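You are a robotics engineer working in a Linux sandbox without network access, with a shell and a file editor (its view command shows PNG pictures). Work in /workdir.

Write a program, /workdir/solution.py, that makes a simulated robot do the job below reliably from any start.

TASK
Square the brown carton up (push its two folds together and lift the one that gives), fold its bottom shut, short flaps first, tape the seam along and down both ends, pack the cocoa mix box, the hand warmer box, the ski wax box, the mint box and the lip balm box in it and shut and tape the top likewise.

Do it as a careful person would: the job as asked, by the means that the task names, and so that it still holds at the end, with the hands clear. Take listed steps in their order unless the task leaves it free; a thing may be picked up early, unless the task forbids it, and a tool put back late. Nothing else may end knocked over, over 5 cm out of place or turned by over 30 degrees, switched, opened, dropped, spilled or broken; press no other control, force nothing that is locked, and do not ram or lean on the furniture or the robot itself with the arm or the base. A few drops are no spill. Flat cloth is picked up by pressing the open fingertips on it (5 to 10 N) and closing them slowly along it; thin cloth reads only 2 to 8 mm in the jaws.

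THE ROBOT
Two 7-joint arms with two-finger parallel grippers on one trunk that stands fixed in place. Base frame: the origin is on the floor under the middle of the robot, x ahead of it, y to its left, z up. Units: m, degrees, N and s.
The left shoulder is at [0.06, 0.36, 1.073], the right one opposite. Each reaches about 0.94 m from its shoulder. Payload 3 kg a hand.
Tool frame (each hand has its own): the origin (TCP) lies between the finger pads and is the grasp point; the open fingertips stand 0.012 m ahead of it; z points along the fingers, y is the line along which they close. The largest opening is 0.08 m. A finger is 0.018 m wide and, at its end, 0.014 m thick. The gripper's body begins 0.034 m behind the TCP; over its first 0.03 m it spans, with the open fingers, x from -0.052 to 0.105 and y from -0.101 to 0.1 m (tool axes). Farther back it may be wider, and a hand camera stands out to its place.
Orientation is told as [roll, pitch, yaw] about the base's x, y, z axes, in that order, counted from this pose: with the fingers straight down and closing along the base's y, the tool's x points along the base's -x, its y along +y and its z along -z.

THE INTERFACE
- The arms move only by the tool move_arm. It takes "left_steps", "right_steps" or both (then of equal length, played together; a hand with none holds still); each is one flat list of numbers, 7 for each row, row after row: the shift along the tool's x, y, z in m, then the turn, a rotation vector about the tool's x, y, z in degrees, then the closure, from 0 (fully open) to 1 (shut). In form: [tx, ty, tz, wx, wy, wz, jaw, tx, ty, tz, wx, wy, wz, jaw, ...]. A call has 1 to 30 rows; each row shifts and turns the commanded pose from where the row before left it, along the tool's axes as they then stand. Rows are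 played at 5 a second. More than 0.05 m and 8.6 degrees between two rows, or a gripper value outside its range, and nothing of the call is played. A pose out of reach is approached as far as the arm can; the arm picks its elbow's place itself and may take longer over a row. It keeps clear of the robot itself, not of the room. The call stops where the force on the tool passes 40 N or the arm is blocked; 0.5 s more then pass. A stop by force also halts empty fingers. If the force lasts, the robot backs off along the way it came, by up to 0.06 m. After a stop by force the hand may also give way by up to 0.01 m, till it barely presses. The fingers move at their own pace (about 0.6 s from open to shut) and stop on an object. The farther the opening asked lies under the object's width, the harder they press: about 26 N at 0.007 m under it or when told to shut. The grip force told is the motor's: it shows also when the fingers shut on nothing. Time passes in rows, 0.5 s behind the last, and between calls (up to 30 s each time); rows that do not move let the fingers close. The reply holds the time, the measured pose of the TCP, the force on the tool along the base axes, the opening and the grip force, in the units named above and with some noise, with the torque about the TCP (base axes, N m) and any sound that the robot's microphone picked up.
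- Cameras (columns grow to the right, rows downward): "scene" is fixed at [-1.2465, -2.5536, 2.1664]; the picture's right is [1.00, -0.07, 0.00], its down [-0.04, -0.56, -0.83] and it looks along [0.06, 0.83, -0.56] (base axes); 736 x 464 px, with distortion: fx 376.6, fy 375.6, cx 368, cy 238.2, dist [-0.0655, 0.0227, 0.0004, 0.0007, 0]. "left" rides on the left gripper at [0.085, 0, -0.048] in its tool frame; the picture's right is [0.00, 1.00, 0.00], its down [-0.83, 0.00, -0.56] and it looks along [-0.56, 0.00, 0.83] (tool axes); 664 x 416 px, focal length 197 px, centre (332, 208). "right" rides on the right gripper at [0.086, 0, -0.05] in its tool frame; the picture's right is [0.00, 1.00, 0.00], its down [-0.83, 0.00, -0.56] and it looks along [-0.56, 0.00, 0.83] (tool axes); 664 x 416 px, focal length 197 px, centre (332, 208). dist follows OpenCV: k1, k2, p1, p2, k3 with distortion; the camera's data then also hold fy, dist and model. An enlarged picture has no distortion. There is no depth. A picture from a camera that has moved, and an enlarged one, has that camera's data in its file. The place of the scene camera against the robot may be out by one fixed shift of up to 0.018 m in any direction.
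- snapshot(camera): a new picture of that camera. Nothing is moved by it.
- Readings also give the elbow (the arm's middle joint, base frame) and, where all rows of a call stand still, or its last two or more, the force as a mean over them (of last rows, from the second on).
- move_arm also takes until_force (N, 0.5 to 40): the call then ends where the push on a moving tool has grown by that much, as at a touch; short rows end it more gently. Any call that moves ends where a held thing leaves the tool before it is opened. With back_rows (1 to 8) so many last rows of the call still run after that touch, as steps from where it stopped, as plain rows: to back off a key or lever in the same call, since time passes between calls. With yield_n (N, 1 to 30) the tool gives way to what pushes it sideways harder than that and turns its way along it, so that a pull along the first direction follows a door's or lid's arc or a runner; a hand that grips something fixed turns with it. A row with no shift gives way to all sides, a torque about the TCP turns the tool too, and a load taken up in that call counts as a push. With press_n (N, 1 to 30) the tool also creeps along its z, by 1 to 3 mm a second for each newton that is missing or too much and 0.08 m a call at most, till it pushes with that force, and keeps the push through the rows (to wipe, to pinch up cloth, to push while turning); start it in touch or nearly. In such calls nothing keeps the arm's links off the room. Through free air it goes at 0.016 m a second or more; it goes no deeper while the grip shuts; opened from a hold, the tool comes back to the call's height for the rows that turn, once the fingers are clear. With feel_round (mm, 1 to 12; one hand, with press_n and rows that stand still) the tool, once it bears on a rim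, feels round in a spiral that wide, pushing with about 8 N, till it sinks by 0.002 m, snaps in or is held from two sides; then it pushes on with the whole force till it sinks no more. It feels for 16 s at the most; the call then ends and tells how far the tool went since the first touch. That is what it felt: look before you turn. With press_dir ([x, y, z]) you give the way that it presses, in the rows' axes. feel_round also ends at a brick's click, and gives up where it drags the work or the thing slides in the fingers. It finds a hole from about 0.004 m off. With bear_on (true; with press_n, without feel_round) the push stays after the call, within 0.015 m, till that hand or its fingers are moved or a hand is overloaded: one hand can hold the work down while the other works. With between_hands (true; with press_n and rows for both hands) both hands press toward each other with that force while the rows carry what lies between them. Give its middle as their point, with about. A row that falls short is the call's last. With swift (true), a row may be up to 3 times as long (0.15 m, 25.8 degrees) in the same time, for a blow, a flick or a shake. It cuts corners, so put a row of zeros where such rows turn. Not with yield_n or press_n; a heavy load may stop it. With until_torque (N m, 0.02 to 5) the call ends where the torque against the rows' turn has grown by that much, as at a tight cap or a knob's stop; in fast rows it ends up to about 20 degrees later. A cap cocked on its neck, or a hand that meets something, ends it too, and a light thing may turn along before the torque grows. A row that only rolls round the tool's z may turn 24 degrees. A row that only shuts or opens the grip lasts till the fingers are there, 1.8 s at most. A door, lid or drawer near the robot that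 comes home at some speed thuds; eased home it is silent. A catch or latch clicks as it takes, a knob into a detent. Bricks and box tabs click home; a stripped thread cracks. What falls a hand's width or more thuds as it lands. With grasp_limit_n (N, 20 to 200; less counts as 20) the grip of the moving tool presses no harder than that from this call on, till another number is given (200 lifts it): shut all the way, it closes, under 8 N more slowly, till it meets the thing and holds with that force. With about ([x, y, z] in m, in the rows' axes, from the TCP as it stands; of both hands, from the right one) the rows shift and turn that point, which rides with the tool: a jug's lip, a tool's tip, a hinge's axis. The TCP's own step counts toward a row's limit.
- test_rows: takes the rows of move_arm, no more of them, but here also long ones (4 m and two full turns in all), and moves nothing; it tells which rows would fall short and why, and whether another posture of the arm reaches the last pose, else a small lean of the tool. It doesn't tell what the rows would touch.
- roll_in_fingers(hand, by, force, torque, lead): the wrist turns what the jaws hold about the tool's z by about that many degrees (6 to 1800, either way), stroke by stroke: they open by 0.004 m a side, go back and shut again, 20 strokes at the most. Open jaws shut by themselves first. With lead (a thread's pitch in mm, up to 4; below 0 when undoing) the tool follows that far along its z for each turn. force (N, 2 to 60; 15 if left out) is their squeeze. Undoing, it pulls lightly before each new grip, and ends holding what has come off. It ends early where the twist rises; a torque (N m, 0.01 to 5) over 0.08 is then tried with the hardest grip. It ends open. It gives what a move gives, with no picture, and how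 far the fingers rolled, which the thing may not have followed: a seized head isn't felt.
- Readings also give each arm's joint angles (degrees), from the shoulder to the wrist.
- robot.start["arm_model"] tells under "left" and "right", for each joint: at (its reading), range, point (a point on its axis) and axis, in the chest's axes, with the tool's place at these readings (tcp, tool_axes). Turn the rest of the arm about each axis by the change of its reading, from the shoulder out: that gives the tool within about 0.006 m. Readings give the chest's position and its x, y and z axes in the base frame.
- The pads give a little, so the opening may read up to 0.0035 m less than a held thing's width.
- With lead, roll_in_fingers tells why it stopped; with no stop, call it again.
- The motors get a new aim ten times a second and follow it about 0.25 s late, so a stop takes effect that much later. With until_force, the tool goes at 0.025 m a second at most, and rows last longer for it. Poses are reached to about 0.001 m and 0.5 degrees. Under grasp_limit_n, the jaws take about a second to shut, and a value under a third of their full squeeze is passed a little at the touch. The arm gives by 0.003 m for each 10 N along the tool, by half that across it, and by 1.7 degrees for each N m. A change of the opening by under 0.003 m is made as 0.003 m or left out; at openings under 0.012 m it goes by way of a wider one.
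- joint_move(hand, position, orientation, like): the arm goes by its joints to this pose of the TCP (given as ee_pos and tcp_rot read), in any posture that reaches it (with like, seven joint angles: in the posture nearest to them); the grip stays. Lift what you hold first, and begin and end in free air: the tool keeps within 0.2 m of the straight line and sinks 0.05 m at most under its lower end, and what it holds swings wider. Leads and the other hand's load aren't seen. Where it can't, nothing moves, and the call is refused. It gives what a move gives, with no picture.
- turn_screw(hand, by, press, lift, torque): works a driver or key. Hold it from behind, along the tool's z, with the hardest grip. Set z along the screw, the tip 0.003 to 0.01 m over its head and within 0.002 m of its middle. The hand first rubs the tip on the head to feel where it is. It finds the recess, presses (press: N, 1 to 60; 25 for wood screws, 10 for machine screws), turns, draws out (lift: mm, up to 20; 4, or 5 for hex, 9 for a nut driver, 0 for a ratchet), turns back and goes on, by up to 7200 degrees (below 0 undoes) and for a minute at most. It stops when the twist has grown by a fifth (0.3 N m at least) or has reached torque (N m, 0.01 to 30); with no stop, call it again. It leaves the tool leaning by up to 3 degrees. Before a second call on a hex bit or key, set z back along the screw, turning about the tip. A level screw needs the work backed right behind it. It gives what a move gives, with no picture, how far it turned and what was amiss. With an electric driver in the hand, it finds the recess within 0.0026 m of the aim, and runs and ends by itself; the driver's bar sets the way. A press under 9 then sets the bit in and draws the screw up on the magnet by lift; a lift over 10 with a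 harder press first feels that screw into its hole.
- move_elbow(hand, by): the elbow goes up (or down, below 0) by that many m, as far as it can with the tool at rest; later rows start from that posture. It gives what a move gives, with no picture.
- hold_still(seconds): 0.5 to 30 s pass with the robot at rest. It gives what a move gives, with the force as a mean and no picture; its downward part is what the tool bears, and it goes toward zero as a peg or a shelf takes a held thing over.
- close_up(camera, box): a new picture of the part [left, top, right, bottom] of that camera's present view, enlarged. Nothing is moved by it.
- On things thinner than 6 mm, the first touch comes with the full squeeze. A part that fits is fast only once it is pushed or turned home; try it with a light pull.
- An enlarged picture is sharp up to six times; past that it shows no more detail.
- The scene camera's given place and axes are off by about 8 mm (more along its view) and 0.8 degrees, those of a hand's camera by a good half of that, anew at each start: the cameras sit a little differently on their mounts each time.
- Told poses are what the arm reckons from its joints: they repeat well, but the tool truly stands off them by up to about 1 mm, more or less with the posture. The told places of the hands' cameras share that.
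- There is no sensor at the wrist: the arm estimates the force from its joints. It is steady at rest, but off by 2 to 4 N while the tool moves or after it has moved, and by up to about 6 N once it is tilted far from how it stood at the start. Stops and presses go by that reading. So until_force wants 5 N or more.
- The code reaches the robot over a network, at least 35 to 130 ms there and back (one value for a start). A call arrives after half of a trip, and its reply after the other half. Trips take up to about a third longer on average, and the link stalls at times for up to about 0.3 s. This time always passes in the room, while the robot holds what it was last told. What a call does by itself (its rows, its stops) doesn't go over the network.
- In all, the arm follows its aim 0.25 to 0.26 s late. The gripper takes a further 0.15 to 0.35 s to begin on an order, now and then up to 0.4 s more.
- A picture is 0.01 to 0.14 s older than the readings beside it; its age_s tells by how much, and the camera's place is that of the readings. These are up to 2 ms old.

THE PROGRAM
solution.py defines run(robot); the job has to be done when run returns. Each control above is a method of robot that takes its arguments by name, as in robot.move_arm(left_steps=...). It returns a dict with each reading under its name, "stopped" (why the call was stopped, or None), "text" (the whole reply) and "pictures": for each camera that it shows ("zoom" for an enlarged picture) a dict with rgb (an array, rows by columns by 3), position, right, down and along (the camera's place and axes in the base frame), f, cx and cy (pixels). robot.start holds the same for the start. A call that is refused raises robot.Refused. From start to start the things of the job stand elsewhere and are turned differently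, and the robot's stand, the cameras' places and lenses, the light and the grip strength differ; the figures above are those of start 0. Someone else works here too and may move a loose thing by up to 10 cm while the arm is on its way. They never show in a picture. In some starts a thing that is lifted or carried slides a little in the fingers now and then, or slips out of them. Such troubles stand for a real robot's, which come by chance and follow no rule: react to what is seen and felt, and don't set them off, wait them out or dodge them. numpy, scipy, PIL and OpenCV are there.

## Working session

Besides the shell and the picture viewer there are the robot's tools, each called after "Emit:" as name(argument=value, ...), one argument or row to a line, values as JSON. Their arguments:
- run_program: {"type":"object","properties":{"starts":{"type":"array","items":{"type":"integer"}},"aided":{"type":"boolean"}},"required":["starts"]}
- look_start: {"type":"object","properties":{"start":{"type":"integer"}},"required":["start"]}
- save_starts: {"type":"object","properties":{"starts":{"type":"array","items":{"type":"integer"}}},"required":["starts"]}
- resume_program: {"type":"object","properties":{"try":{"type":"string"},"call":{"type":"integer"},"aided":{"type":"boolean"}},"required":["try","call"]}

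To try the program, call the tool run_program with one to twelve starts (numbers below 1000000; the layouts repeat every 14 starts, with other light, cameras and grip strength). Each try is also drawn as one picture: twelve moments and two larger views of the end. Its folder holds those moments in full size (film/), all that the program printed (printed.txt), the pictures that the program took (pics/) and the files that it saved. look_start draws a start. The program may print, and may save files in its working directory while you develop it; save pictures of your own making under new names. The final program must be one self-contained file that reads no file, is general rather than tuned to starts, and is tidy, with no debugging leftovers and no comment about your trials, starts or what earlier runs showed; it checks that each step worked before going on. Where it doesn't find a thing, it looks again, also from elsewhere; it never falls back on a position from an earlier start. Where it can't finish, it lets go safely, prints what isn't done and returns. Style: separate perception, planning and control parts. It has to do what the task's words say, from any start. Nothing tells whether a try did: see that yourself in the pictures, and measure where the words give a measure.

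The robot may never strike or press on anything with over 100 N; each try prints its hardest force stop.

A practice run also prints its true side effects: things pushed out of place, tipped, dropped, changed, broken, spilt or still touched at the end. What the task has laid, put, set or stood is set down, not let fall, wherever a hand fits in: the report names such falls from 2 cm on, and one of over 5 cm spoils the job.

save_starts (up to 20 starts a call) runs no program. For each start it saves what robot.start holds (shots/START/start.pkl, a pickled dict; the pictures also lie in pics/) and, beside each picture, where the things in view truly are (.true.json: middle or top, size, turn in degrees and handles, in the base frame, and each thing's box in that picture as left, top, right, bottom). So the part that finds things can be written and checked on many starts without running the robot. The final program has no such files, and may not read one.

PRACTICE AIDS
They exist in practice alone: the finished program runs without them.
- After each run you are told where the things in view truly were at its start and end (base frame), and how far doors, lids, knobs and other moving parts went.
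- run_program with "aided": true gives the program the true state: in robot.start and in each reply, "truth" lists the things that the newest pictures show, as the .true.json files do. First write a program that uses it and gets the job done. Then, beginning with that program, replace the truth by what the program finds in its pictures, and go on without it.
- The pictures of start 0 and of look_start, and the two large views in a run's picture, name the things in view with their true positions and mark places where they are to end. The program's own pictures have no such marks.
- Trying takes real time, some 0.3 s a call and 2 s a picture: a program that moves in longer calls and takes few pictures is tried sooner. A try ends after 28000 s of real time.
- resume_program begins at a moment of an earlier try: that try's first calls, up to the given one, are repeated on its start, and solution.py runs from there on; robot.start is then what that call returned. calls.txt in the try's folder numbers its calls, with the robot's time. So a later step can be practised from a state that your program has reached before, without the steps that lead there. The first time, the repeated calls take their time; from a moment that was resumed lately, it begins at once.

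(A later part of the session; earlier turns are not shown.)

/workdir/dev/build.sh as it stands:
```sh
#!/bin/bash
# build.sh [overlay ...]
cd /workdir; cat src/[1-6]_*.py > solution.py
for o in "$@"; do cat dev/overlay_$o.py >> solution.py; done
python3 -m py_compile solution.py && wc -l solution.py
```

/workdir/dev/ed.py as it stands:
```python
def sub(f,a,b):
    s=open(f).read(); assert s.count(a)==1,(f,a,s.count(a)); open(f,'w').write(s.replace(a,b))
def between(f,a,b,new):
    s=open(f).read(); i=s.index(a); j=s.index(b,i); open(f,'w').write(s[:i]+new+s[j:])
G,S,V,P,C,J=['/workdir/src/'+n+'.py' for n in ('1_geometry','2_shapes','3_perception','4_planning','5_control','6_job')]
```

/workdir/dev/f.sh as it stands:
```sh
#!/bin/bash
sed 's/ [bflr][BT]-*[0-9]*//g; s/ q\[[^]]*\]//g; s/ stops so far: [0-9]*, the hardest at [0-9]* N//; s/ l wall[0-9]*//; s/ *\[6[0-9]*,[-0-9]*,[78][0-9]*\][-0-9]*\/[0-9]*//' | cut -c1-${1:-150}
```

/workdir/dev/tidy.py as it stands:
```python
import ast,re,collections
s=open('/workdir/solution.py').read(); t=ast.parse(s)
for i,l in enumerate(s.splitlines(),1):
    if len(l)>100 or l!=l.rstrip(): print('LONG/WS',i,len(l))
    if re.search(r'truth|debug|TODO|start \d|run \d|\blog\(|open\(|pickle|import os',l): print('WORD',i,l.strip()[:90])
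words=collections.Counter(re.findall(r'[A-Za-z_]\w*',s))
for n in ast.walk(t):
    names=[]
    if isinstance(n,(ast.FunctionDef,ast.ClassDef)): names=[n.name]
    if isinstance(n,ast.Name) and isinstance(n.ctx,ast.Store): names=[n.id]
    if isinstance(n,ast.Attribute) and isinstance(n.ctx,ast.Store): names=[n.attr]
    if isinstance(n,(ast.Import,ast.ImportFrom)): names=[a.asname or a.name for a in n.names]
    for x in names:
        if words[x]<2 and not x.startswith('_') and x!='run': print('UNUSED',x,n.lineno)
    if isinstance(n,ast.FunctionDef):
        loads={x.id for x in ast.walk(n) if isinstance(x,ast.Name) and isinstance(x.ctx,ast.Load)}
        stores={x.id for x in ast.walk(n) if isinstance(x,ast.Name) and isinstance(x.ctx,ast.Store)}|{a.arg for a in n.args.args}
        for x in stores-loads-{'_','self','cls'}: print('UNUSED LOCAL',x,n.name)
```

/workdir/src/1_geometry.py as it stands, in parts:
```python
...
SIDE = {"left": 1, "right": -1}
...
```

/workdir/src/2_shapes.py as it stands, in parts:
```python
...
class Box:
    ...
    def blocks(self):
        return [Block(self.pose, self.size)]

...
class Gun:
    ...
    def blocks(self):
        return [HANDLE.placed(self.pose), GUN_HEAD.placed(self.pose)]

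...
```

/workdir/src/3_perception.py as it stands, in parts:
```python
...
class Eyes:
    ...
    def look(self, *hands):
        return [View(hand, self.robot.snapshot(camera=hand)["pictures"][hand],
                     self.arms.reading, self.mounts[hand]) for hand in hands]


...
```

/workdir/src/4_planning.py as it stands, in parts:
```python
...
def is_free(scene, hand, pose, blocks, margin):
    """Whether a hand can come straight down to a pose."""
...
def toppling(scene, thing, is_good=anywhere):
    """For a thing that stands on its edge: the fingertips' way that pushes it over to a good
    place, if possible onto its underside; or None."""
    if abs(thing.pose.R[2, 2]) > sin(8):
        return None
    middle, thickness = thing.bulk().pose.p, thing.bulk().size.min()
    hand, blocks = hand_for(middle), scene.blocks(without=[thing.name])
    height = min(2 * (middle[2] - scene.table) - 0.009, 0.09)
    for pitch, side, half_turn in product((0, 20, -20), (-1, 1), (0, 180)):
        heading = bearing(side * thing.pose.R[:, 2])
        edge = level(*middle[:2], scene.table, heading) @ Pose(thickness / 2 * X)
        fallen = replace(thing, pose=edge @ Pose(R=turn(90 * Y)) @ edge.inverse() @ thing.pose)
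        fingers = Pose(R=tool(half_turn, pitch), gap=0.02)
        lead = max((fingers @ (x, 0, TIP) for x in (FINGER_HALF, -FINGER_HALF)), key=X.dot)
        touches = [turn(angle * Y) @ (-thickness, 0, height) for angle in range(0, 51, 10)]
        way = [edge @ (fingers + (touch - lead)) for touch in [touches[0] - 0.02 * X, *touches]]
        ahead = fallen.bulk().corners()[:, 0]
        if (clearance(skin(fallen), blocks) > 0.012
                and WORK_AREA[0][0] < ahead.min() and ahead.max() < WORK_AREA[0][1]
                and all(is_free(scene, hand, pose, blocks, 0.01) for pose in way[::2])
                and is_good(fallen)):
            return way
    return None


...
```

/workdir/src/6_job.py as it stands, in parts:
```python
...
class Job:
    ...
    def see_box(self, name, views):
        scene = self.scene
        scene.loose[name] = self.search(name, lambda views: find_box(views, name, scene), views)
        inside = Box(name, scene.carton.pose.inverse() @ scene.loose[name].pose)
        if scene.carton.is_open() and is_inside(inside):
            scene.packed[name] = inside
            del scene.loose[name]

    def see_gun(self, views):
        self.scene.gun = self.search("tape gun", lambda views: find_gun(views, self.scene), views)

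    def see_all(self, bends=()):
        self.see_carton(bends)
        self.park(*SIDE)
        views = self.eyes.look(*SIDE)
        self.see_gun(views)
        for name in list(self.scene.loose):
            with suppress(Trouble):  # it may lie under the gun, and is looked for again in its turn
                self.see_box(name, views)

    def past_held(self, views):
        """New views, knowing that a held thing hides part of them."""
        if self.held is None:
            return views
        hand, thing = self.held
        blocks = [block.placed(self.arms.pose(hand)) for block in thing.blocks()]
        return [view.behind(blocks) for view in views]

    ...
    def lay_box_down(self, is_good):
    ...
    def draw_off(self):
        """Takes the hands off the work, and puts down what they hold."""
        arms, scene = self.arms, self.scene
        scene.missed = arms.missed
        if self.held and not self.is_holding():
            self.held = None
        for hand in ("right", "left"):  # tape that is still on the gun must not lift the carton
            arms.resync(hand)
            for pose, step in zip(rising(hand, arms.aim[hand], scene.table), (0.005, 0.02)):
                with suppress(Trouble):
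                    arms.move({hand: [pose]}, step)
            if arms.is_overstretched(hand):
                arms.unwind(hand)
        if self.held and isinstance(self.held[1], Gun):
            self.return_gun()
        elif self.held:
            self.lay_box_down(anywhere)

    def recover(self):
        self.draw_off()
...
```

```bash
cd /workdir; sed -n '/PROBE drop out/,/PROBE result/p' runs/092_start3008/log.txt | dev/f.sh 150 | grep -v "see box.*ag0.9[0-9] *$" | head -70
```

```text
PROBE drop out 7 14
  196 t439.9 attempt>exp_drop r[698,-301,983]F[-1,0,0]w70.2
  197 t441.5 exp_drop>wait
PROBE lies {'name': 'red tape gun', 'centre': [0.744, -0.345, 0.782], 'size': [0.307, 0.125, 0.058], 'yaw': -22.0, 'tilt': 9, 'foot_top_z': [0.739, 0.
== recover (call 199)
  200 t442.8 is_holding>wait
  201 t444.1 recover>draw_off r[698,-301,1002]F[-1,-1,-1]w70.2
  202 t445.3 recover>draw_off r[697,-301,1057]F[0,0,-2]w70.2
  203 t446.7 recover>draw_off l[583,-38,947]F[1,0,-2]w54.8
  204 t448.3 recover>draw_off l[584,-38,1039]F[-1,0,-1]w54.8
  205 t450.7 search>travel l[608,120,1090]F[1,-3,-1]w79.8 r[564,-216,1089]F[-1,-1,0]w80.0
   see carton [206, 207]: standing[656,-59,740] yaw-15.7 skew-1.9 [89,85,85,81,0,0,0,0] ag0.83  
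  208 t454.3 park>travel l[561,279,1080]F[1,-2,1]w79.8 r[560,-401,1079]F[0,0,0]w80.0
   see gun [209, 210]: tape gun[859,-443,771] yaw-22.4 tilt9 ag0.87 MOVED 0.113 19 OFF[2,2,-11]-0 fl0 6s 
   see box [209, 210]: None  NOTFOUND lip balm box
  211 t463.3 search>travel l[609,118,1090]F[1,-1,0]w79.8 r[565,-218,1090]F[0,-1,0]w80.0
   see box [212, 213]: lip balm box[818,-287,751] yaw-98.4 tilt0 ag0.94 MOVED 0.015 8  
  214 t465.7 park>travel l[560,280,1080]F[1,-2,-1]w79.8
  215 t473.3 approach>travel r[784,-348,899]F[0,0,0]w27.0
   see gun [216]: tape gun[857,-443,769] yaw-22.1 tilt11 ag0.92 OFF[1,2,-13]-0 fl0  
  217 t477.7 approach_gun>approach r[782,-349,903]F[1,1,0]w27.0
  218 t484.6 ready_gun>drag r[782,-348,830]F[-1,1,0]w27.0
  219 t487.2 ready_gun>drag r[782,-348,824]F[0,0,1]w27.0 stopped in row 10 (right hand): the force on the tool changed by as much as was asked; the co
  220 t489.0 ready_gun>drag r[783,-349,824]F[-3,0,14]w27.8
  221 t491.8 ready_gun>drag r[806,-313,823]F[-5,-6,15]w27.0
  222 t493.6 ready_gun>drag r[805,-310,904]F[0,0,-2]w27.0
  223 t497.6 search>travel l[609,117,1090]F[0,-2,-1]w79.8 r[564,-221,1091]F[0,-1,0]w80.0
   see carton [224, 225]: standing[657,-59,740] yaw-15.5 skew-1.6 [89,83,86,81,0,0,0,0] ag0.83  
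  226 t500.3 park>travel l[559,281,1080]F[3,-1,0]w79.8 r[561,-400,1080]F[-1,1,-1]w80.0
   see gun [227, 228]: tape gun[883,-407,769] yaw-22.4 tilt0 ag0.73 OFF[5,4,-8]1 fl0  
   see box [227, 228]: None  NOTFOUND lip balm box
  229 t503.8 search>travel l[610,118,1089]F[2,-2,-1]w79.8 r[564,-218,1089]F[-1,0,0]w80.0
   see box [230, 231]: lip balm box[849,-247,760] yaw-47.9 tilt90 ag0.69 MOVED 0.051 101 OFF[7,6,9]51 fl0  
  232 t536.0 park>travel l[561,281,1080]F[1,-2,0]w79.8
  233 t539.6 approach>travel r[836,-226,865]F[-1,0,-1]w11.9
   see box [234]: None  NOTFOUND lip balm box
  235 t543.8 search>travel l[610,119,1090]F[2,-3,-2]w79.8 r[565,-218,1090]F[-1,0,-1]w79.5
   see box [236, 237]: lip balm box[845,-251,760] yaw118.1 tilt90 ag0.79 OFF[3,2,9]37 fl0  
  238 t575.9 park>travel l[559,280,1080]F[2,-2,-2]w79.8
  239 t579.7 approach>travel r[833,-226,863]F[-1,0,-1]w11.6
   see box [240]: None  NOTFOUND lip balm box
  241 t584.1 search>travel l[609,119,1091]F[1,-3,-1]w79.8 r[565,-217,1090]F[-1,0,-2]w80.0
   see box [242, 243]: lip balm box[845,-252,760] yaw116.8 tilt90 ag0.81 OFF[3,1,9]36 fl0  
  244 t616.3 park>travel l[560,280,1080]F[2,0,-2]w79.8
  245 t620.1 approach>travel r[834,-229,864]F[-1,0,1]w12.2
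  246 t623.1 shift>drag r[834,-229,803]F[-1,0,0]w12.2
  247 t625.7 shift>drag r[834,-229,792]F[-1,0,2]w12.2
  248 t627.5 shift>drag r[835,-230,790]F[-3,0,6]w12.2
  249 t632.4 shift>drag r[718,-209,778]F[2,0,6]w12.2
  250 t634.2 shift>drag r[716,-211,862]F[0,-1,-2]w12.2
   see box [251]: lip balm box[554,-286,751] yaw157.7 tilt0 ag0.80 MOVED 0.182 97 OFF[-289,-38,0]71 fl0  
  252 t640.6 approach>travel r[554,-286,827]F[-1,0,0]w61.8
   see box [253]: lip balm box[549,-273,760] yaw160.1 tilt90 ag0.90 MOVED 0.017 90 OFF[-294,-25,9]73 fl0  
  254 t650.2 approach>travel r[550,-273,847]F[-1,0,0]w43.8
   see box [255]: lip balm box[593,-290,760] yaw159.9 tilt90 ag0.90 MOVED 0.047 0 OFF[-250,-42,9]73 fl0  
  256 t654.2 approach>travel r[572,-282,846]F[-1,1,-1]w48.7
   see box [257]: lip balm box[592,-288,760] yaw159.8 tilt90 ag0.79 OFF[-251,-40,9]73 fl0  
  258 t657.2 approach_box>approach r[571,-281,846]F[-1,0,-1]w48.7
  259 t660.5 take_box>descend r[572,-281,776]F[0,0,-1]w48.7
  260 t662.3 take_hold>grip r[572,-280,776]F[-2,2,1]w22.0
  261 t663.4 is_holding>wait
  262 t665.0 take_box>take_hold r[572,-281,826]F[-2,0,-5]w22.0
  263 t673.4 lay_box_down>travel r[649,-419,855]F[-3,0,-2]w23.2
  264 t675.4 lay_box_down>travel r[665,-447,819]F[-3,0,3]w23.2
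   see held [265]: lip balm box[669,-433,795] yaw-91.4 tilt81 ag0.80 moved[8,-7,-3][9,0,20] OFF[-174,-185,44]-21 fl0  
  266 t679.0 shift>lay_box_down r[664,-445,818]F[-1,-1,-1]w22.6
  267 t681.4 lay_box_down>descend r[666,-446,792]F[0,2,3]w22.3 stopped in row 8 (right hand): the force on the tool changed by as much as was asked; t
TROUBLE a hand meets something on its way down
== recover (call 267)
  268 t682.5 is_holding>wait
```

```bash
cd /workdir; grep -n "mint\|PROBE\|TROUBLE" runs/092_start3009/log.txt | sed -n '2,$p' | cut -c1-130 | grep -v "ag0.9[0-9] *$" | head -40
```

```text
18:   mounts {'l': '[-4,-5,-1][-3,0,-1]', 'r': '[-1,3,5][-3,-1,0]'} table 0.7399 flat[719,-76,740] yaw-9.3 skew88.0 [0,0,0,0,0,0,0
99:TROUBLE tape the bottom stopped in row 13 (right hand): the force on the tool passed its limit at 40 N (the readings are from a
112:   see box [108, 109]: mint box[762,-333,752] yaw-26.4 tilt0 ag0.83  
198:PROBE drop out 7 15
201:PROBE lies {'name': 'red tape gun', 'centre': [0.761, -0.408, 0.769], 'size': [0.307, 0.125, 0.058], 'yaw': -15.0, 'tilt': 0, 
215:   see box [205, 206]: mint box[739,-293,752] yaw-16.8 tilt0 ag0.76 MOVED 0.046 10  
225:TROUBLE stopped in row 3 (right hand): the force on the tool passed its limit at 40 N (the readings are from after the stop); 
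236:   see box [221, 222]: mint box[739,-293,752] yaw-18.2 tilt0 ag0.76  
256:PROBE result True {'name': 'red tape gun', 'centre': [0.857, -0.519, 0.769], 'size': [0.307, 0.125, 0.058], 'yaw': 2.0, 'tilt'
270:PROBE drop return 10 15
273:PROBE lies {'name': 'red tape gun', 'centre': [0.762, -0.466, 0.769], 'size': [0.307, 0.125, 0.058], 'yaw': -16.0, 'tilt': 0, 
285:   see box [266, 267]: mint box[740,-292,752] yaw-16.6 tilt0 ag0.87  
304:PROBE result True {'name': 'red tape gun', 'centre': [0.861, -0.518, 0.769], 'size': [0.307, 0.125, 0.058], 'yaw': 2.0, 'tilt'
321:PROBE drop in 3 14
323:PROBE stop stopped in row 4 (left hand): the force on the tool passed its limit at 40 N (the readings are from after the stop)
325:PROBE lies None
337:   see box [312, 313]: mint box[706,-373,752] yaw59.1 tilt0 ag0.92 MOVED 0.088 76  
361:   see box [336, 337]: mint box[620,-436,752] yaw29.3 tilt0 ag0.91 MOVED 0.107 30 OFF[1,0,0]-7 fl0  
378:   see box [350, 351]: mint box[543,-467,752] yaw25.3 tilt0 ag0.81 MOVED 0.083 4 OFF[1,-3,0]-7 fl0  
401:   tilted {'name': 'mint box', 'centre': [0.429, -0.456, 0.023], 'size': [0.08, 0.046, 0.024], 'yaw': -9.0, 'tilt': 90, 'foot_
402:   see box [371, 372]: None  NOTFOUND mint box
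404:   tilted {'name': 'mint box', 'centre': [0.429, -0.456, 0.023], 'size': [0.08, 0.046, 0.024], 'yaw': -9.0, 'tilt': 90, 'foot_
405:   see box [374, 375]: None  NOTFOUND mint box
407:   tilted {'name': 'mint box', 'centre': [0.429, -0.456, 0.023], 'size': [0.08, 0.046, 0.024], 'yaw': -9.0, 'tilt': 90, 'foot_
408:   see box [377, 378]: None  NOTFOUND mint box
410:   tilted {'name': 'mint box', 'centre': [0.429, -0.456, 0.023], 'size': [0.08, 0.046, 0.024], 'yaw': -9.0, 'tilt': 90, 'foot_
411:   see box [380, 381]: None  NOTFOUND mint box
413:   tilted {'name': 'mint box', 'centre': [0.429, -0.456, 0.023], 'size': [0.08, 0.046, 0.024], 'yaw': -9.0, 'tilt': 90, 'foot_
414:   see box [383, 384]: None  NOTFOUND mint box
447:PROBE result True {'name': 'red tape gun', 'centre': [0.862, -0.518, 0.769], 'size': [0.307, 0.125, 0.058], 'yaw': 2.0, 'tilt'
463:PROBE drop back 4 12
466:PROBE lies {'name': 'red tape gun', 'centre': [0.574, -0.109, 1.018], 'size': [0.307, 0.125, 0.058], 'yaw': 174.0, 'tilt': 91,
483:TROUBLE recover the tape gun is not seen
496:TROUBLE the tape gun is not seen
510:TROUBLE recover the tape gun is not seen
524:TROUBLE recover the tape gun is not seen
538:TROUBLE recover the tape gun is not seen
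552:TROUBLE recover the tape gun is not seen
553:PROBE result False None
```

```bash
cd /workdir; sed -n '92,100p;218,226p' runs/092_start3009/log.txt | cut -c1-330; sed -n 379,386p src/4_planning.py; for f in runs/0[7-9]*/log.txt; do grep -H "take_gun.*passed its limit\|take_hold.*passed its limit" $f | cut -c1-150; done; echo; cat runs/0[7-9]*/log.txt | grep -c "take_gun>take_hold"
```

```text
   see carton [92, 93]: standing[659,-59,740] yaw-15.5 skew-2.7 [90,90,91,90,0,0,0,0] ag0.97  
  94 t236.5 approach>travel r[805,-538,842]F[-1,-3,0]w48.1 q[-18,49,6,83,2,35,-22]  [681,13,866]164/90
   see gun [95]: tape gun[992,-551,769] yaw6.4 tilt0 ag0.83  
  96 t237.4 take_gun>approach r[809,-538,841]F[-1,-1,0]w48.1 q[-19,50,6,81,1,36,-23] l wall88 [681,13,866]164/90
  97 t240.2 lay_strip>take_gun r[810,-538,767]F[0,-2,2]w28.1 q[-18,59,6,78,1,31,-23] l wall88 [681,13,866]164/90
  98 t242.2 lay_strip>take_gun r[822,-536,767]F[-2,-2,1]w28.1 q[-18,61,6,73,1,33,-23] l wall88 [681,13,866]164/90
  99 t245.3 lay_strip>take_gun r[823,-537,759]F[0,0,2]w28.1 q[-17,62,5,71,1,34,-22] bB86 fB86 l wall88 [681,13,866]164/90 stops so far: 1, the hardest at 40 N stopped in row 13 (right hand): the force on the tool passed its limit at 40 N (the readings are from after the stop); the commanded pose is now the m
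TROUBLE tape the bottom stopped in row 13 (right hand): the force on the tool passed its limit at 40 N (the readings are from after the stop); the commanded pose is now the measured one
== recover (call 99)
   see box [208]: lip balm box[880,-299,751] yaw38.7 tilt0 ag0.97 MOVED 0.024 61  
  209 t461.3 approach>travel r[885,-299,847]F[0,-2,1]w12.0 q[-11,62,23,66,-27,37,8] l wall88 [680,14,866]164/90 stops so far: 1, the hardest at 40 N
   see box [210]: lip balm box[880,-299,751] yaw38.6 tilt0 ag0.97  
  211 t463.9 approach_box>approach r[885,-299,847]F[0,-2,1]w12.0 q[-11,62,23,66,-27,37,8] l wall88 [680,14,866]164/90 stops so far: 1, the hardest at 40 N
  212 t466.9 shift>drag r[885,-299,785]F[-2,-1,1]w12.0 q[-10,69,23,61,-30,35,8] l wall88 [680,14,866]164/90 stops so far: 1, the hardest at 40 N
  213 t469.5 shift>drag r[885,-299,776]F[-1,-2,2]w12.0 q[-10,70,22,60,-30,34,8] l wall88 [680,14,866]164/90 stops so far: 1, the hardest at 40 N stopped in row 10 (right hand): the force on the tool changed by as much as was asked; the commanded pose now lies on the row's line, as far along as 
  214 t470.6 shift>drag r[886,-299,776]F[-2,-2,3]w12.0 q[-10,71,22,60,-30,34,8] l wall88 [680,14,866]164/90 stops so far: 2, the hardest at 40 N stopped in row 3 (right hand): the force on the tool passed its limit at 40 N (the readings are from after the stop); the commanded pose is now the me
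TROUBLE stopped in row 3 (right hand): the force on the tool passed its limit at 40 N (the readings are from after the stop); the commanded pose is now the measured one
== recover (call 214)
def taking_gun(gun):
    """Down over the handle, forward until a finger butts against the roll, and on down until
    the hand rests on the handle. Both contacts keep the gun from turning in the jaws."""
    keys = ((-0.009, 0.08, 0.048), (-0.009, 0.005, 0.048), (-0.009, 0.005, 0.028),
            (0.004, 0.005, 0.028), (0.004, -0.008, 0.028))
    return {"right": [gun.pose @ (GUN_GRIP + (x, 0, z)).with_gap(gap) for x, z, gap in keys]}


runs/070_start14/log.txt:  29 t59.4 take_hold>grip r[895,-340,756]F[-3,-1,1]w56 q[-13,73,21,62,-4,22,-36]  [734,-9,742]-111/0 stops so far: 1, the har
runs/078_start29/log.txt:  232 t513.1 take_hold>grip r[791,-561,758]F[-2,2,1]w22 q[-38,63,28,79,-33,34,-5] l wall88 [681,14,866]165/90 stops so far: 2
runs/078_start32/log.txt:  592 t1226.1 get>take_gun r[780,-546,759]F[0,1,4]w28 q[-19,55,5,86,-8,26,4]  [682,13,866]165/90 stops so far: 3, the hardest
runs/078_start34/log.txt:  278 t616.9 return_gun>take_gun r[671,-402,774]F[-1,0,2]w28 q[-13,37,7,121,-19,8,17] l wall88 [681,13,866]165/90 stops so fa
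runs/078_start34/log.txt:  290 t634.5 return_gun>take_gun r[670,-403,774]F[-1,-1,2]w28 q[-14,37,7,120,-20,9,18] l wall88 [681,13,866]165/90 stops so f
runs/078_start37/log.txt:  43 t90.3 take_hold>grip l[789,205,778]F[0,-2,4]w54 q[9,57,4,75,-7,47,-37]  [717,17,742]-93/0 stops so far: 1, the hardest a
runs/081_start30/log.txt:  148 t331.4 take_hold>grip r[806,-487,760]F[-1,0,0]w22.0 q[-6,57,-4,82,5,28,-1] bB87 fB87 [681,11,866]164/90 stops so far: 1
runs/086_start1028/log.txt:  44 t88.8 take_hold>grip r[774,-273,778]F[0,0,5]w4.5 q[4,60,7,68,-18,64,-30]  [712,80,742]-106/0 stops so far: 1, the hard
runs/086_start1044/log.txt:  236 t540.3 take_hold>grip l[678,298,789]F[-2,0,7]w67.9 q[14,50,-11,84,8,72,2] bT-74 fT-73 [681,12,792]-15/90 stops so far
runs/091_start3006/log.txt:  127 t302.4 lay_strip>take_gun r[720,-518,759]F[0,0,3]w27.9 q[-25,47,11,104,-11,18,-10] bB87 fB87 [680,13,866]165/90 stops
runs/092_start3009/log.txt:  99 t245.3 lay_strip>take_gun r[823,-537,759]F[0,0,2]w28.1 q[-17,62,5,71,1,34,-22] bB86 fB86 l wall88 [681,13,866]164/90 s

169
```

```bash
cd /workdir; python3 - <<'E'
import sys; sys.path.insert(0,'dev')
from ed import *
sub(P,'''                and all(is_free(scene, hand, pose, blocks, 0.01) for pose in way[::2])
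''','''                and is_free(scene, hand, way[0], thing.blocks(), 0.002)
                and all(is_free(scene, hand, pose, blocks, 0.01) for pose in way[::2])
''')
sub(J,'''    def see_gun(self, views):''','''    def see_boxes(self, views, without=None):
        for name in [name for name in self.scene.loose if name != without]:
            with suppress(Trouble):  # it may lie under the gun, and is looked for again in its turn
                self.see_box(name, views)

    def see_gun(self, views):''')
sub(J,'''        for name in list(self.scene.loose):
            with suppress(Trouble):  # it may lie under the gun, and is looked for again in its turn
                self.see_box(name, views)
''','''        self.see_boxes(views)
''')
sub(J,'''        elif self.held:
            self.lay_box_down(anywhere)
''','''        elif self.held:
            self.see_boxes(self.past_held(self.eyes.look(*SIDE)), without=self.held[1].name)
            self.lay_box_down(anywhere)
''')
E
sed -n 330,362p src/6_job.py; dev/build.sh log check; cd dev; (python3 mc.py slip 0 150 | tail -12) & (python3 mc.py moved 0 150 | tail -8); wait
```

```text
                raise Trouble(f"there is no room for the {box.name}")
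            return release

        self.travel({hand: plan().with_gap(0.0) + 0.04 * Z})
        self.see_held(self.eyes.look(hand))
        release = plan()
        if np.greater(release.apart(self.arms.aim[hand]), (0.05, 25)).any():
            self.travel({hand: release.with_gap(0.0) + 0.04 * Z})
        self.arms.move({hand: [release.with_gap(0.0) + 0.04 * Z]})
        self.arms.descend({hand: [release.with_gap(0.0) + 0.001 * Z]})
        self.scene.loose[box.name] = Box(box.name, release @ self.held[1].pose)
        self.let_go(release.gap, 0.08)
        self.see_box(box.name, self.eyes.look(hand))

    # ---- The carton ----

    def bring_in_reach(self):
        for _ in range(3):
            self.make_room()
            moved = place_to_square(self.scene.carton)
            if moved is self.scene.carton:
                return
            self.park(*SIDE)
            (hand, way), = self.approach_carton(lambda carton: sliding(self.scene, moved)).items()
            self.expect(moved)
            self.drag(hand, *way, force=10)
            self.see_all()
        raise Trouble("the carton does not come within reach")

    def square(self):
        arms = self.arms
        if self.scene.carton.stance == "flat":
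            self.bring_in_reach()
2645 solution.py
moved [('.', 119), ('m.', 17), ('dm.', 9), ('d.', 4), ('Rm.', 1)] t [ 0.   1.  40.7]
slip [('.', 50), ('mt.', 28), ('m.', 19), ('dm.', 19), ('t.', 14), ('mtdm.', 3), ('Dmt.', 3), ('Rdm.', 2), ('tm.', 2), ('Dtdm.', 2), ('Rm.', 2), ('mtm.', 1), ('Rmt.', 1), ('Rtdm.', 1), ('d.', 1), ('tdm.', 1), ('Rmtm.', 1)] t [ 0.4  8.2 35.3]
```

```bash
cd /workdir; (for i in 0 2 4; do python3 dev/mock.py $i 2>&1 | grep -E "Not done|mock done|Error|Trying"; done) & (for i in 3 9 13; do python3 dev/mock.py $i 2>&1 | grep -E "Not done|mock done|Error|Trying"; done); wait; dev/build.sh; python3 dev/tidy.py; dev/build.sh log check; cat dev/overlay_check.py | head -40
```

```text
mock done 0 drag:rig take:lip take:min take:ski {'drag': 14, 'descend': 11, 'take_hold': 11}
mock done 3 take:coc take:min take:lip {}
mock done 2 take:coc take:lip take:min {'tape_far_wall': 10}
mock done 9 drag:lef take:coc take:ski take:min {}
mock done 4 take:coc take:min {}
mock done 13  {}
2494 solution.py
WORD 348 def is_open(self):
WORD 1985 if scene.carton.is_open() and is_inside(inside):
UNUSED LOCAL thing anywhere
2645 solution.py


# ---------------- development overlay: checks of what is seen ----------------
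def true_box(name,guess=None,truth=None):
    t=next((t for t in (truth or DEV['truth']) if t['name']==name),None)
    if t is None: return None
    yaw=t['yaw'] if guess is None else nearest(t['yaw'],guess.pose.yaw,180)
    if t['tilt']>3: log('   tilted',t)
    if t['tilt']>170 or t['tilt']<10: return Box(name,level(*t['centre'],yaw))
    return Box(name,level(*t['centre'],yaw)@Pose(R=turn(t['tilt']*(X if t['centre'][2]-0.74<0.031 else Y))))
def true_gun(truth=None):
    t=next((t for t in (truth or DEV['truth']) if t['name']=='red tape gun'),None)
    return t and Gun(level(*t['centre'],t['yaw'])@Pose(R=turn(180*X*(t['tilt']>90)))@Pose((0.1415,-0.0505,-0.009*(t['tilt']>90))))
def true_carton(guess,truth=None):
    truth=truth or DEV['truth']
    ts=[t for t in truth if t['name'].startswith('brown carton') and 'centre' in t]
    if len(ts)<3: return None
    P=np.array([t['centre'] for t in ts]); best=None
    def make(x): return Carton(guess.pose@level(x[0],x[1],0,x[2]*300),guess.stance,min(guess.skew+x[3]*300,88.0001+(guess.stance!='flat')),guess.flaps+x[4:]*1000*(guess.stance!='flat'))
    def cen(c): return np.array([b.pose.p for b in c.blocks()])
    C0=cen(guess); wall=np.array([not t['name'].endswith('flap') for t in ts]); 
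    for sh in [np.zeros(3)]+[P[wall][0]-c for c in C0[:4] if wall.any()]:
        x=np.zeros(12); x[:2]=(sh@guess.pose.R)[:2]
        for it in range(2):
            D=np.linalg.norm(P[:,None]-cen(make(x))[None],axis=2); D[wall,4:]+=1; D[~wall,:4]+=1; idx=D.argmin(1)
            r=least_squares(lambda x:np.r_[(cen(make(x))[idx]-P).ravel(),x[3:]*0.02],x,max_nfev=6); x=r.x
        if best is None or r.cost<best[0]: best=(r.cost,x)
        if best[0]<1e-6*len(ts)*3: break
    rms=np.sqrt(2*best[0]/len(ts))
    if rms>0.003: log(f'   true carton rms {rms:.4f}')
    return make(best[1]) if rms<0.01 else None
def true_held(guess):
    t=TT('red tape gun' if isinstance(guess,Gun) else guess.name)
    if t is None: return guess
    if isinstance(guess,Gun):
        h,c=np.array(t['handles'][0]),np.array(t['centre']); h0,c0=np.array([-0.235,0.033,0]),np.array([-0.1415,0.0505,0]); G=guess.pose.R
        ax=np.cross(unit(G@(c0-h0)),unit(c-h)); n=G[:,1]; G=turn(np.degrees(ax@n)*n)@G
        return Gun(Pose((h+c)/2-G@(h0+c0)/2,G))
    R=guess.pose.R; now=np.degrees(np.arcsin(R[2,0])); want=t['tilt']*(1 if now>-1 else -1)
    return Box(guess.name,Pose(t['centre'],R@turn((now-want)*Y) if abs(now-want)>1.5 else R))
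```

Emit:
run_program(
  starts=[4000,4001,4002,4003,4004,4005,4006,4007,4008,4009,4010,4011],
)

```text
start 4000: the program ran to its end; ended at 906 s after 400 calls; force stops 0; side effects: ski wax box was let fall 2 cm into its place; picture: runs/093_start4000/film.png
truly, at the start (base frame, m): brown carton middle [0.675, -0.023, 0.742], turned -92.0 degrees; cocoa mix box middle [0.814, 0.254, 0.758], turned 174.0 degrees; brown carton inside top [0.631, -0.021, 0.818], turned -92.0 degrees; hand warmer box middle [0.706, 0.267, 0.758], turned -96.0 degrees; ski wax box middle [0.68, 0.14, 0.754], turned -4.0 degrees; mint box middle [0.592, -0.378, 0.752], turned 150.0 degrees; lip balm box middle [0.851, -0.339, 0.751], turned -61.0 degrees; brown carton back bottom flap middle [0.581, -0.169, 0.751], turned to 0.0 degrees (shut 90.0, open 0.0); brown carton back wall middle [0.67, -0.173, 0.751], turned to 178.0 degrees (shut 90.0, open 0.0); brown carton back top flap middle [0.759, -0.176, 0.751], turned to 0.0 degrees (shut 90.0, open 0.0); red tape gun middle [0.743, -0.501, 0.769], turned 2.0 degrees; brown carton front bottom flap middle [0.586, -0.02, 0.742], turned to 0.0 degrees (shut 90.0, open 0.0)
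truly, at the end (base frame, m): brown carton middle [0.682, 0.012, 0.792], turned -15.0 degrees; red tape gun middle [0.746, -0.501, 0.769], turned 2.0 degrees; brown carton back top flap middle [0.653, -0.1, 0.843], turned to 90.3 degrees (shut 90.0, open 0.0); brown carton back wall middle [0.643, -0.137, 0.792], turned to 90.1 degrees (shut 90.0, open 0.0); brown carton front top flap middle [0.673, -0.025, 0.843], turned to 90.3 degrees (shut 90.0, open 0.0); brown carton left top flap middle [0.592, -0.044, 0.839], turned to 90.0 degrees (shut 90.0, open 0.0); brown carton left wall middle [0.555, -0.034, 0.792], turned to 89.9 degrees (shut 90.0, open 0.0); brown carton right top flap middle [0.734, -0.081, 0.839], turned to 90.0 degrees (shut 90.0, open 0.0)
truly, parts that move: brown carton back bottom flap turns from 90 (shut) to 0 (open) degrees: 0 at the start, -123.6 to 90.3 on the way, 90 at the end; brown carton back wall turns from 90 (shut) to 0 (open) degrees: 178 at the start, 45 to 178 on the way, 90.1 at the end; brown carton back top flap turns from 90 (shut) to 0 (open) degrees: 0 at the start, -124.7 to 90.3 on the way, 90.3 at the end; brown carton front bottom flap turns from 90 (shut) to 0 (open) degrees: 0 at the start, -122 to 90.4 on the way, 90 at the end; brown carton left bottom flap turns from 90 (shut) to 0 (open) degrees: 0 at the start, 0 to 104.1 on the way, 89.7 at the end; brown carton left wall turns from 90 (shut) to 0 (open) degrees: 2 at the start, 2 to 135 on the way, 89.9 at the end; brown carton left top flap turns from 90 (shut) to 0 (open) degrees: 0 at the start, 0 to 102.5 on the way, 90 at the end; brown carton front top flap turns from 90 (shut) to 0 (open) degrees: 0 at the start, -121.4 to 90.5 on the way, 90.3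 at the end
Trying to pack the cocoa mix box: stopped in row 5 (left hand): the held thing left the tool; the commanded pose is now the measured one.

start 4001: the program ran to its end; ended at 931 s after 401 calls; force stops 0; side effects: ski wax box was let fall 2 cm into its place; picture: runs/093_start4001/film.png
truly, at the start (base frame, m): cocoa mix box middle [0.89, 0.333, 0.758], turned 73.0 degrees; brown carton inside top [0.692, 0.081, 0.818], turned -106.0 degrees; hand warmer box middle [0.629, 0.368, 0.758], turned 169.0 degrees; ski wax box middle [0.637, 0.256, 0.754], turned -30.0 degrees; mint box middle [0.683, -0.296, 0.752], turned 27.0 degrees; lip balm box middle [0.855, -0.244, 0.751], turned -109.0 degrees; brown carton back wall middle [0.694, -0.075, 0.751], turned to 178.0 degrees (shut 90.0, open 0.0); brown carton back top flap middle [0.779, -0.1, 0.751], turned to 0.0 degrees (shut 90.0, open 0.0); brown carton back bottom flap middle [0.608, -0.051, 0.751], turned to 0.0 degrees (shut 90.0, open 0.0); brown carton left bottom flap middle [0.663, 0.126, 0.748], turned to 0.0 degrees (shut 90.0, open 0.0); brown carton front top flap middle [0.82, 0.044, 0.742], turned to 0.0 degrees (shut 90.0, open 0.0); brown carton front bottom flap middle [0.65, 0.093, 0.742], turned to 0.0 degrees (shut 90.0, open 0.0); brown carton left wall middle [0.745, 0.103, 0.748], turned to 2.0 degrees (shut 90.0, open 0.0); red tape gun middle [0.713, -0.423, 0.769], turned -2.0 degrees; brown carton left top flap middle [0.826, 0.079, 0.748], turned to 0.0 degrees (shut 90.0, open 0.0)
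truly, at the end (base frame, m): brown carton middle [0.685, 0.015, 0.792], turned -14.0 degrees; red tape gun middle [0.713, -0.422, 0.769], turned -2.0 degrees; brown carton back top flap middle [0.663, -0.098, 0.843], turned to 90.3 degrees (shut 90.0, open 0.0); brown carton front top flap middle [0.676, -0.022, 0.843], turned to 90.3 degrees (shut 90.0, open 0.0); brown carton back wall middle [0.654, -0.136, 0.792], turned to 92.1 degrees (shut 90.0, open 0.0); brown carton left top flap middle [0.598, -0.042, 0.839], turned to 90.0 degrees (shut 90.0, open 0.0); brown carton left wall middle [0.56, -0.034, 0.792], turned to 87.9 degrees (shut 90.0, open 0.0)
truly, parts that move: brown carton back wall turns from 90 (shut) to 0 (open) degrees: 178 at the start, 45 to 178 on the way, 92.1 at the end; brown carton back top flap turns from 90 (shut) to 0 (open) degrees: 0 at the start, -122.9 to 90.3 on the way, 90.3 at the end; brown carton back bottom flap turns from 90 (shut) to 0 (open) degrees: 0 at the start, -126 to 90.3 on the way, 90 at the end; brown carton left bottom flap turns from 90 (shut) to 0 (open) degrees: 0 at the start, 0 to 103.2 on the way, 89.7 at the end; brown carton front top flap turns from 90 (shut) to 0 (open) degrees: 0 at the start, -121.2 to 90.4 on the way, 90.3 at the end; brown carton front bottom flap turns from 90 (shut) to 0 (open) degrees: 0 at the start, -119.1 to 90.4 on the way, 90 at the end; brown carton left wall turns from 90 (shut) to 0 (open) degrees: 2 at the start, 2 to 135 on the way, 87.9 at the end; brown carton left top flap turns from 90 (shut) to 0 (open) degrees: 0 at the start, 0 to 102.5 on the way, 90 at the end

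start 4002: the program ran to its end; ended at 1002 s after 443 calls; force stops 0; side effects: cocoa mix box was let fall 2 cm into its place; picture: runs/093_start4002/film.png
truly, at the start (base frame, m): cocoa mix box middle [0.89, 0.273, 0.758], turned 105.0 degrees; brown carton inside top [0.686, -0.006, 0.818], turned -112.0 degrees; hand warmer box middle [0.656, 0.341, 0.758], turned 40.0 degrees; ski wax box middle [0.691, 0.203, 0.754], turned 26.0 degrees; mint box middle [0.601, -0.346, 0.752], turned -3.0 degrees; lip balm box middle [0.907, -0.228, 0.751], turned -169.0 degrees; brown carton right bottom flap middle [0.579, -0.163, 0.744], turned to -0.0 degrees (shut 90.0, open 0.0); brown carton back bottom flap middle [0.589, -0.129, 0.751], turned to 0.0 degrees (shut 90.0, open 0.0); brown carton back wall middle [0.671, -0.162, 0.751], turned to 178.0 degrees (shut 90.0, open 0.0); brown carton left bottom flap middle [0.661, 0.041, 0.748], turned to 0.0 degrees (shut 90.0, open 0.0); brown carton back top flap middle [0.754, -0.195, 0.751], turned to 0.0 degrees (shut 90.0, open 0.0); brown carton front bottom flap middle [0.645, 0.01, 0.742], turned to 0.0 degrees (shut 90.0, open 0.0); brown carton left wall middle [0.74, 0.01, 0.748], turned to 2.0 degrees (shut 90.0, open 0.0)
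truly, at the end (base frame, m): brown carton middle [0.666, 0.03, 0.792], turned -15.0 degrees; brown carton front top flap middle [0.657, -0.007, 0.843], turned to 90.3 degrees (shut 90.0, open 0.0); brown carton left top flap middle [0.576, -0.025, 0.839], turned to 90.0 degrees (shut 90.0, open 0.0); brown carton back top flap middle [0.637, -0.082, 0.843], turned to 90.3 degrees (shut 90.0, open 0.0); red tape gun middle [0.787, -0.472, 0.769], turned -5.0 degrees; brown carton back wall middle [0.627, -0.118, 0.792], turned to 90.1 degrees (shut 90.0, open 0.0); brown carton left wall middle [0.539, -0.016, 0.792], turned to 89.9 degrees (shut 90.0, open 0.0); brown carton right top flap middle [0.718, -0.063, 0.839], turned to 90.0 degrees (shut 90.0, open 0.0)
truly, parts that move: brown carton right bottom flap turns from 90 (shut) to 0 (open) degrees: -0 at the start, -0 to 103.4 on the way, 89.7 at the end; brown carton back bottom flap turns from 90 (shut) to 0 (open) degrees: 0 at the start, -123.5 to 90.3 on the way, 90 at the end; brown carton back wall turns from 90 (shut) to 0 (open) degrees: 178 at the start, 45 to 178 on the way, 90.1 at the end; brown carton left bottom flap turns from 90 (shut) to 0 (open) degrees: 0 at the start, 0 to 101.3 on the way, 89.7 at the end; brown carton back top flap turns from 90 (shut) to 0 (open) degrees: 0 at the start, -124.9 to 90.3 on the way, 90.3 at the end; brown carton front bottom flap turns from 90 (shut) to 0 (open) degrees: 0 at the start, -121.8 to 90.4 on the way, 90 at the end; brown carton left wall turns from 90 (shut) to 0 (open) degrees: 2 at the start, 2 to 135 on the way, 89.9 at the end; brown carton left top flap turns from 90 (shut) to 0 (open) degrees: 0 at the start, 0 to 101.9 on the way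, 90 at the end
Trying to pack the cocoa mix box: the cocoa mix box is not in the fingers.
Trying to put the tape gun back from the top: stopped in row 6 (right hand): the held thing left the tool; the commanded pose is now the measured one.

start 4003: the program ran to its end; ended at 824 s after 361 calls; force stops 0; side effects: none; picture: runs/093_start4003/film.png
truly, at the start (base frame, m): cocoa mix box middle [0.866, 0.187, 0.758], turned -17.0 degrees; brown carton inside top [0.687, 0.005, 0.818], turned -99.0 degrees; hand warmer box middle [0.672, 0.302, 0.758], turned -157.0 degrees; ski wax box middle [0.637, 0.188, 0.754], turned 47.0 degrees; mint box middle [0.763, -0.333, 0.752], turned -29.0 degrees; lip balm box middle [0.88, -0.3, 0.751], turned -141.0 degrees; brown carton back bottom flap middle [0.619, -0.136, 0.751], turned to 0.0 degrees (shut 90.0, open 0.0); brown carton back wall middle [0.707, -0.15, 0.751], turned to 178.0 degrees (shut 90.0, open 0.0); brown carton left bottom flap middle [0.652, 0.046, 0.748], turned to 0.0 degrees (shut 90.0, open 0.0); brown carton front bottom flap middle [0.643, 0.012, 0.742], turned to 0.0 degrees (shut 90.0, open 0.0); brown carton back top flap middle [0.795, -0.164, 0.751], turned to 0.0 degrees (shut 90.0, open 0.0); brown carton left wall middle [0.736, 0.032, 0.748], turned to 2.0 degrees (shut 90.0, open 0.0); brown carton front top flap middle [0.819, -0.016, 0.742], turned to 0.0 degrees (shut 90.0, open 0.0); brown carton left top flap middle [0.82, 0.019, 0.748], turned to 0.0 degrees (shut 90.0, open 0.0)
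truly, at the end (base frame, m): brown carton middle [0.683, 0.018, 0.792], turned -13.0 degrees; brown carton front top flap middle [0.675, -0.019, 0.843], turned to 90.3 degrees (shut 90.0, open 0.0); brown carton back top flap middle [0.658, -0.095, 0.843], turned to 90.3 degrees (shut 90.0, open 0.0); brown carton left top flap middle [0.594, -0.041, 0.839], turned to 90.0 degrees (shut 90.0, open 0.0); brown carton back wall middle [0.649, -0.132, 0.792], turned to 90.1 degrees (shut 90.0, open 0.0); brown carton left wall middle [0.557, -0.033, 0.792], turned to 89.9 degrees (shut 90.0, open 0.0); brown carton right top flap middle [0.738, -0.073, 0.839], turned to 90.0 degrees (shut 90.0, open 0.0)
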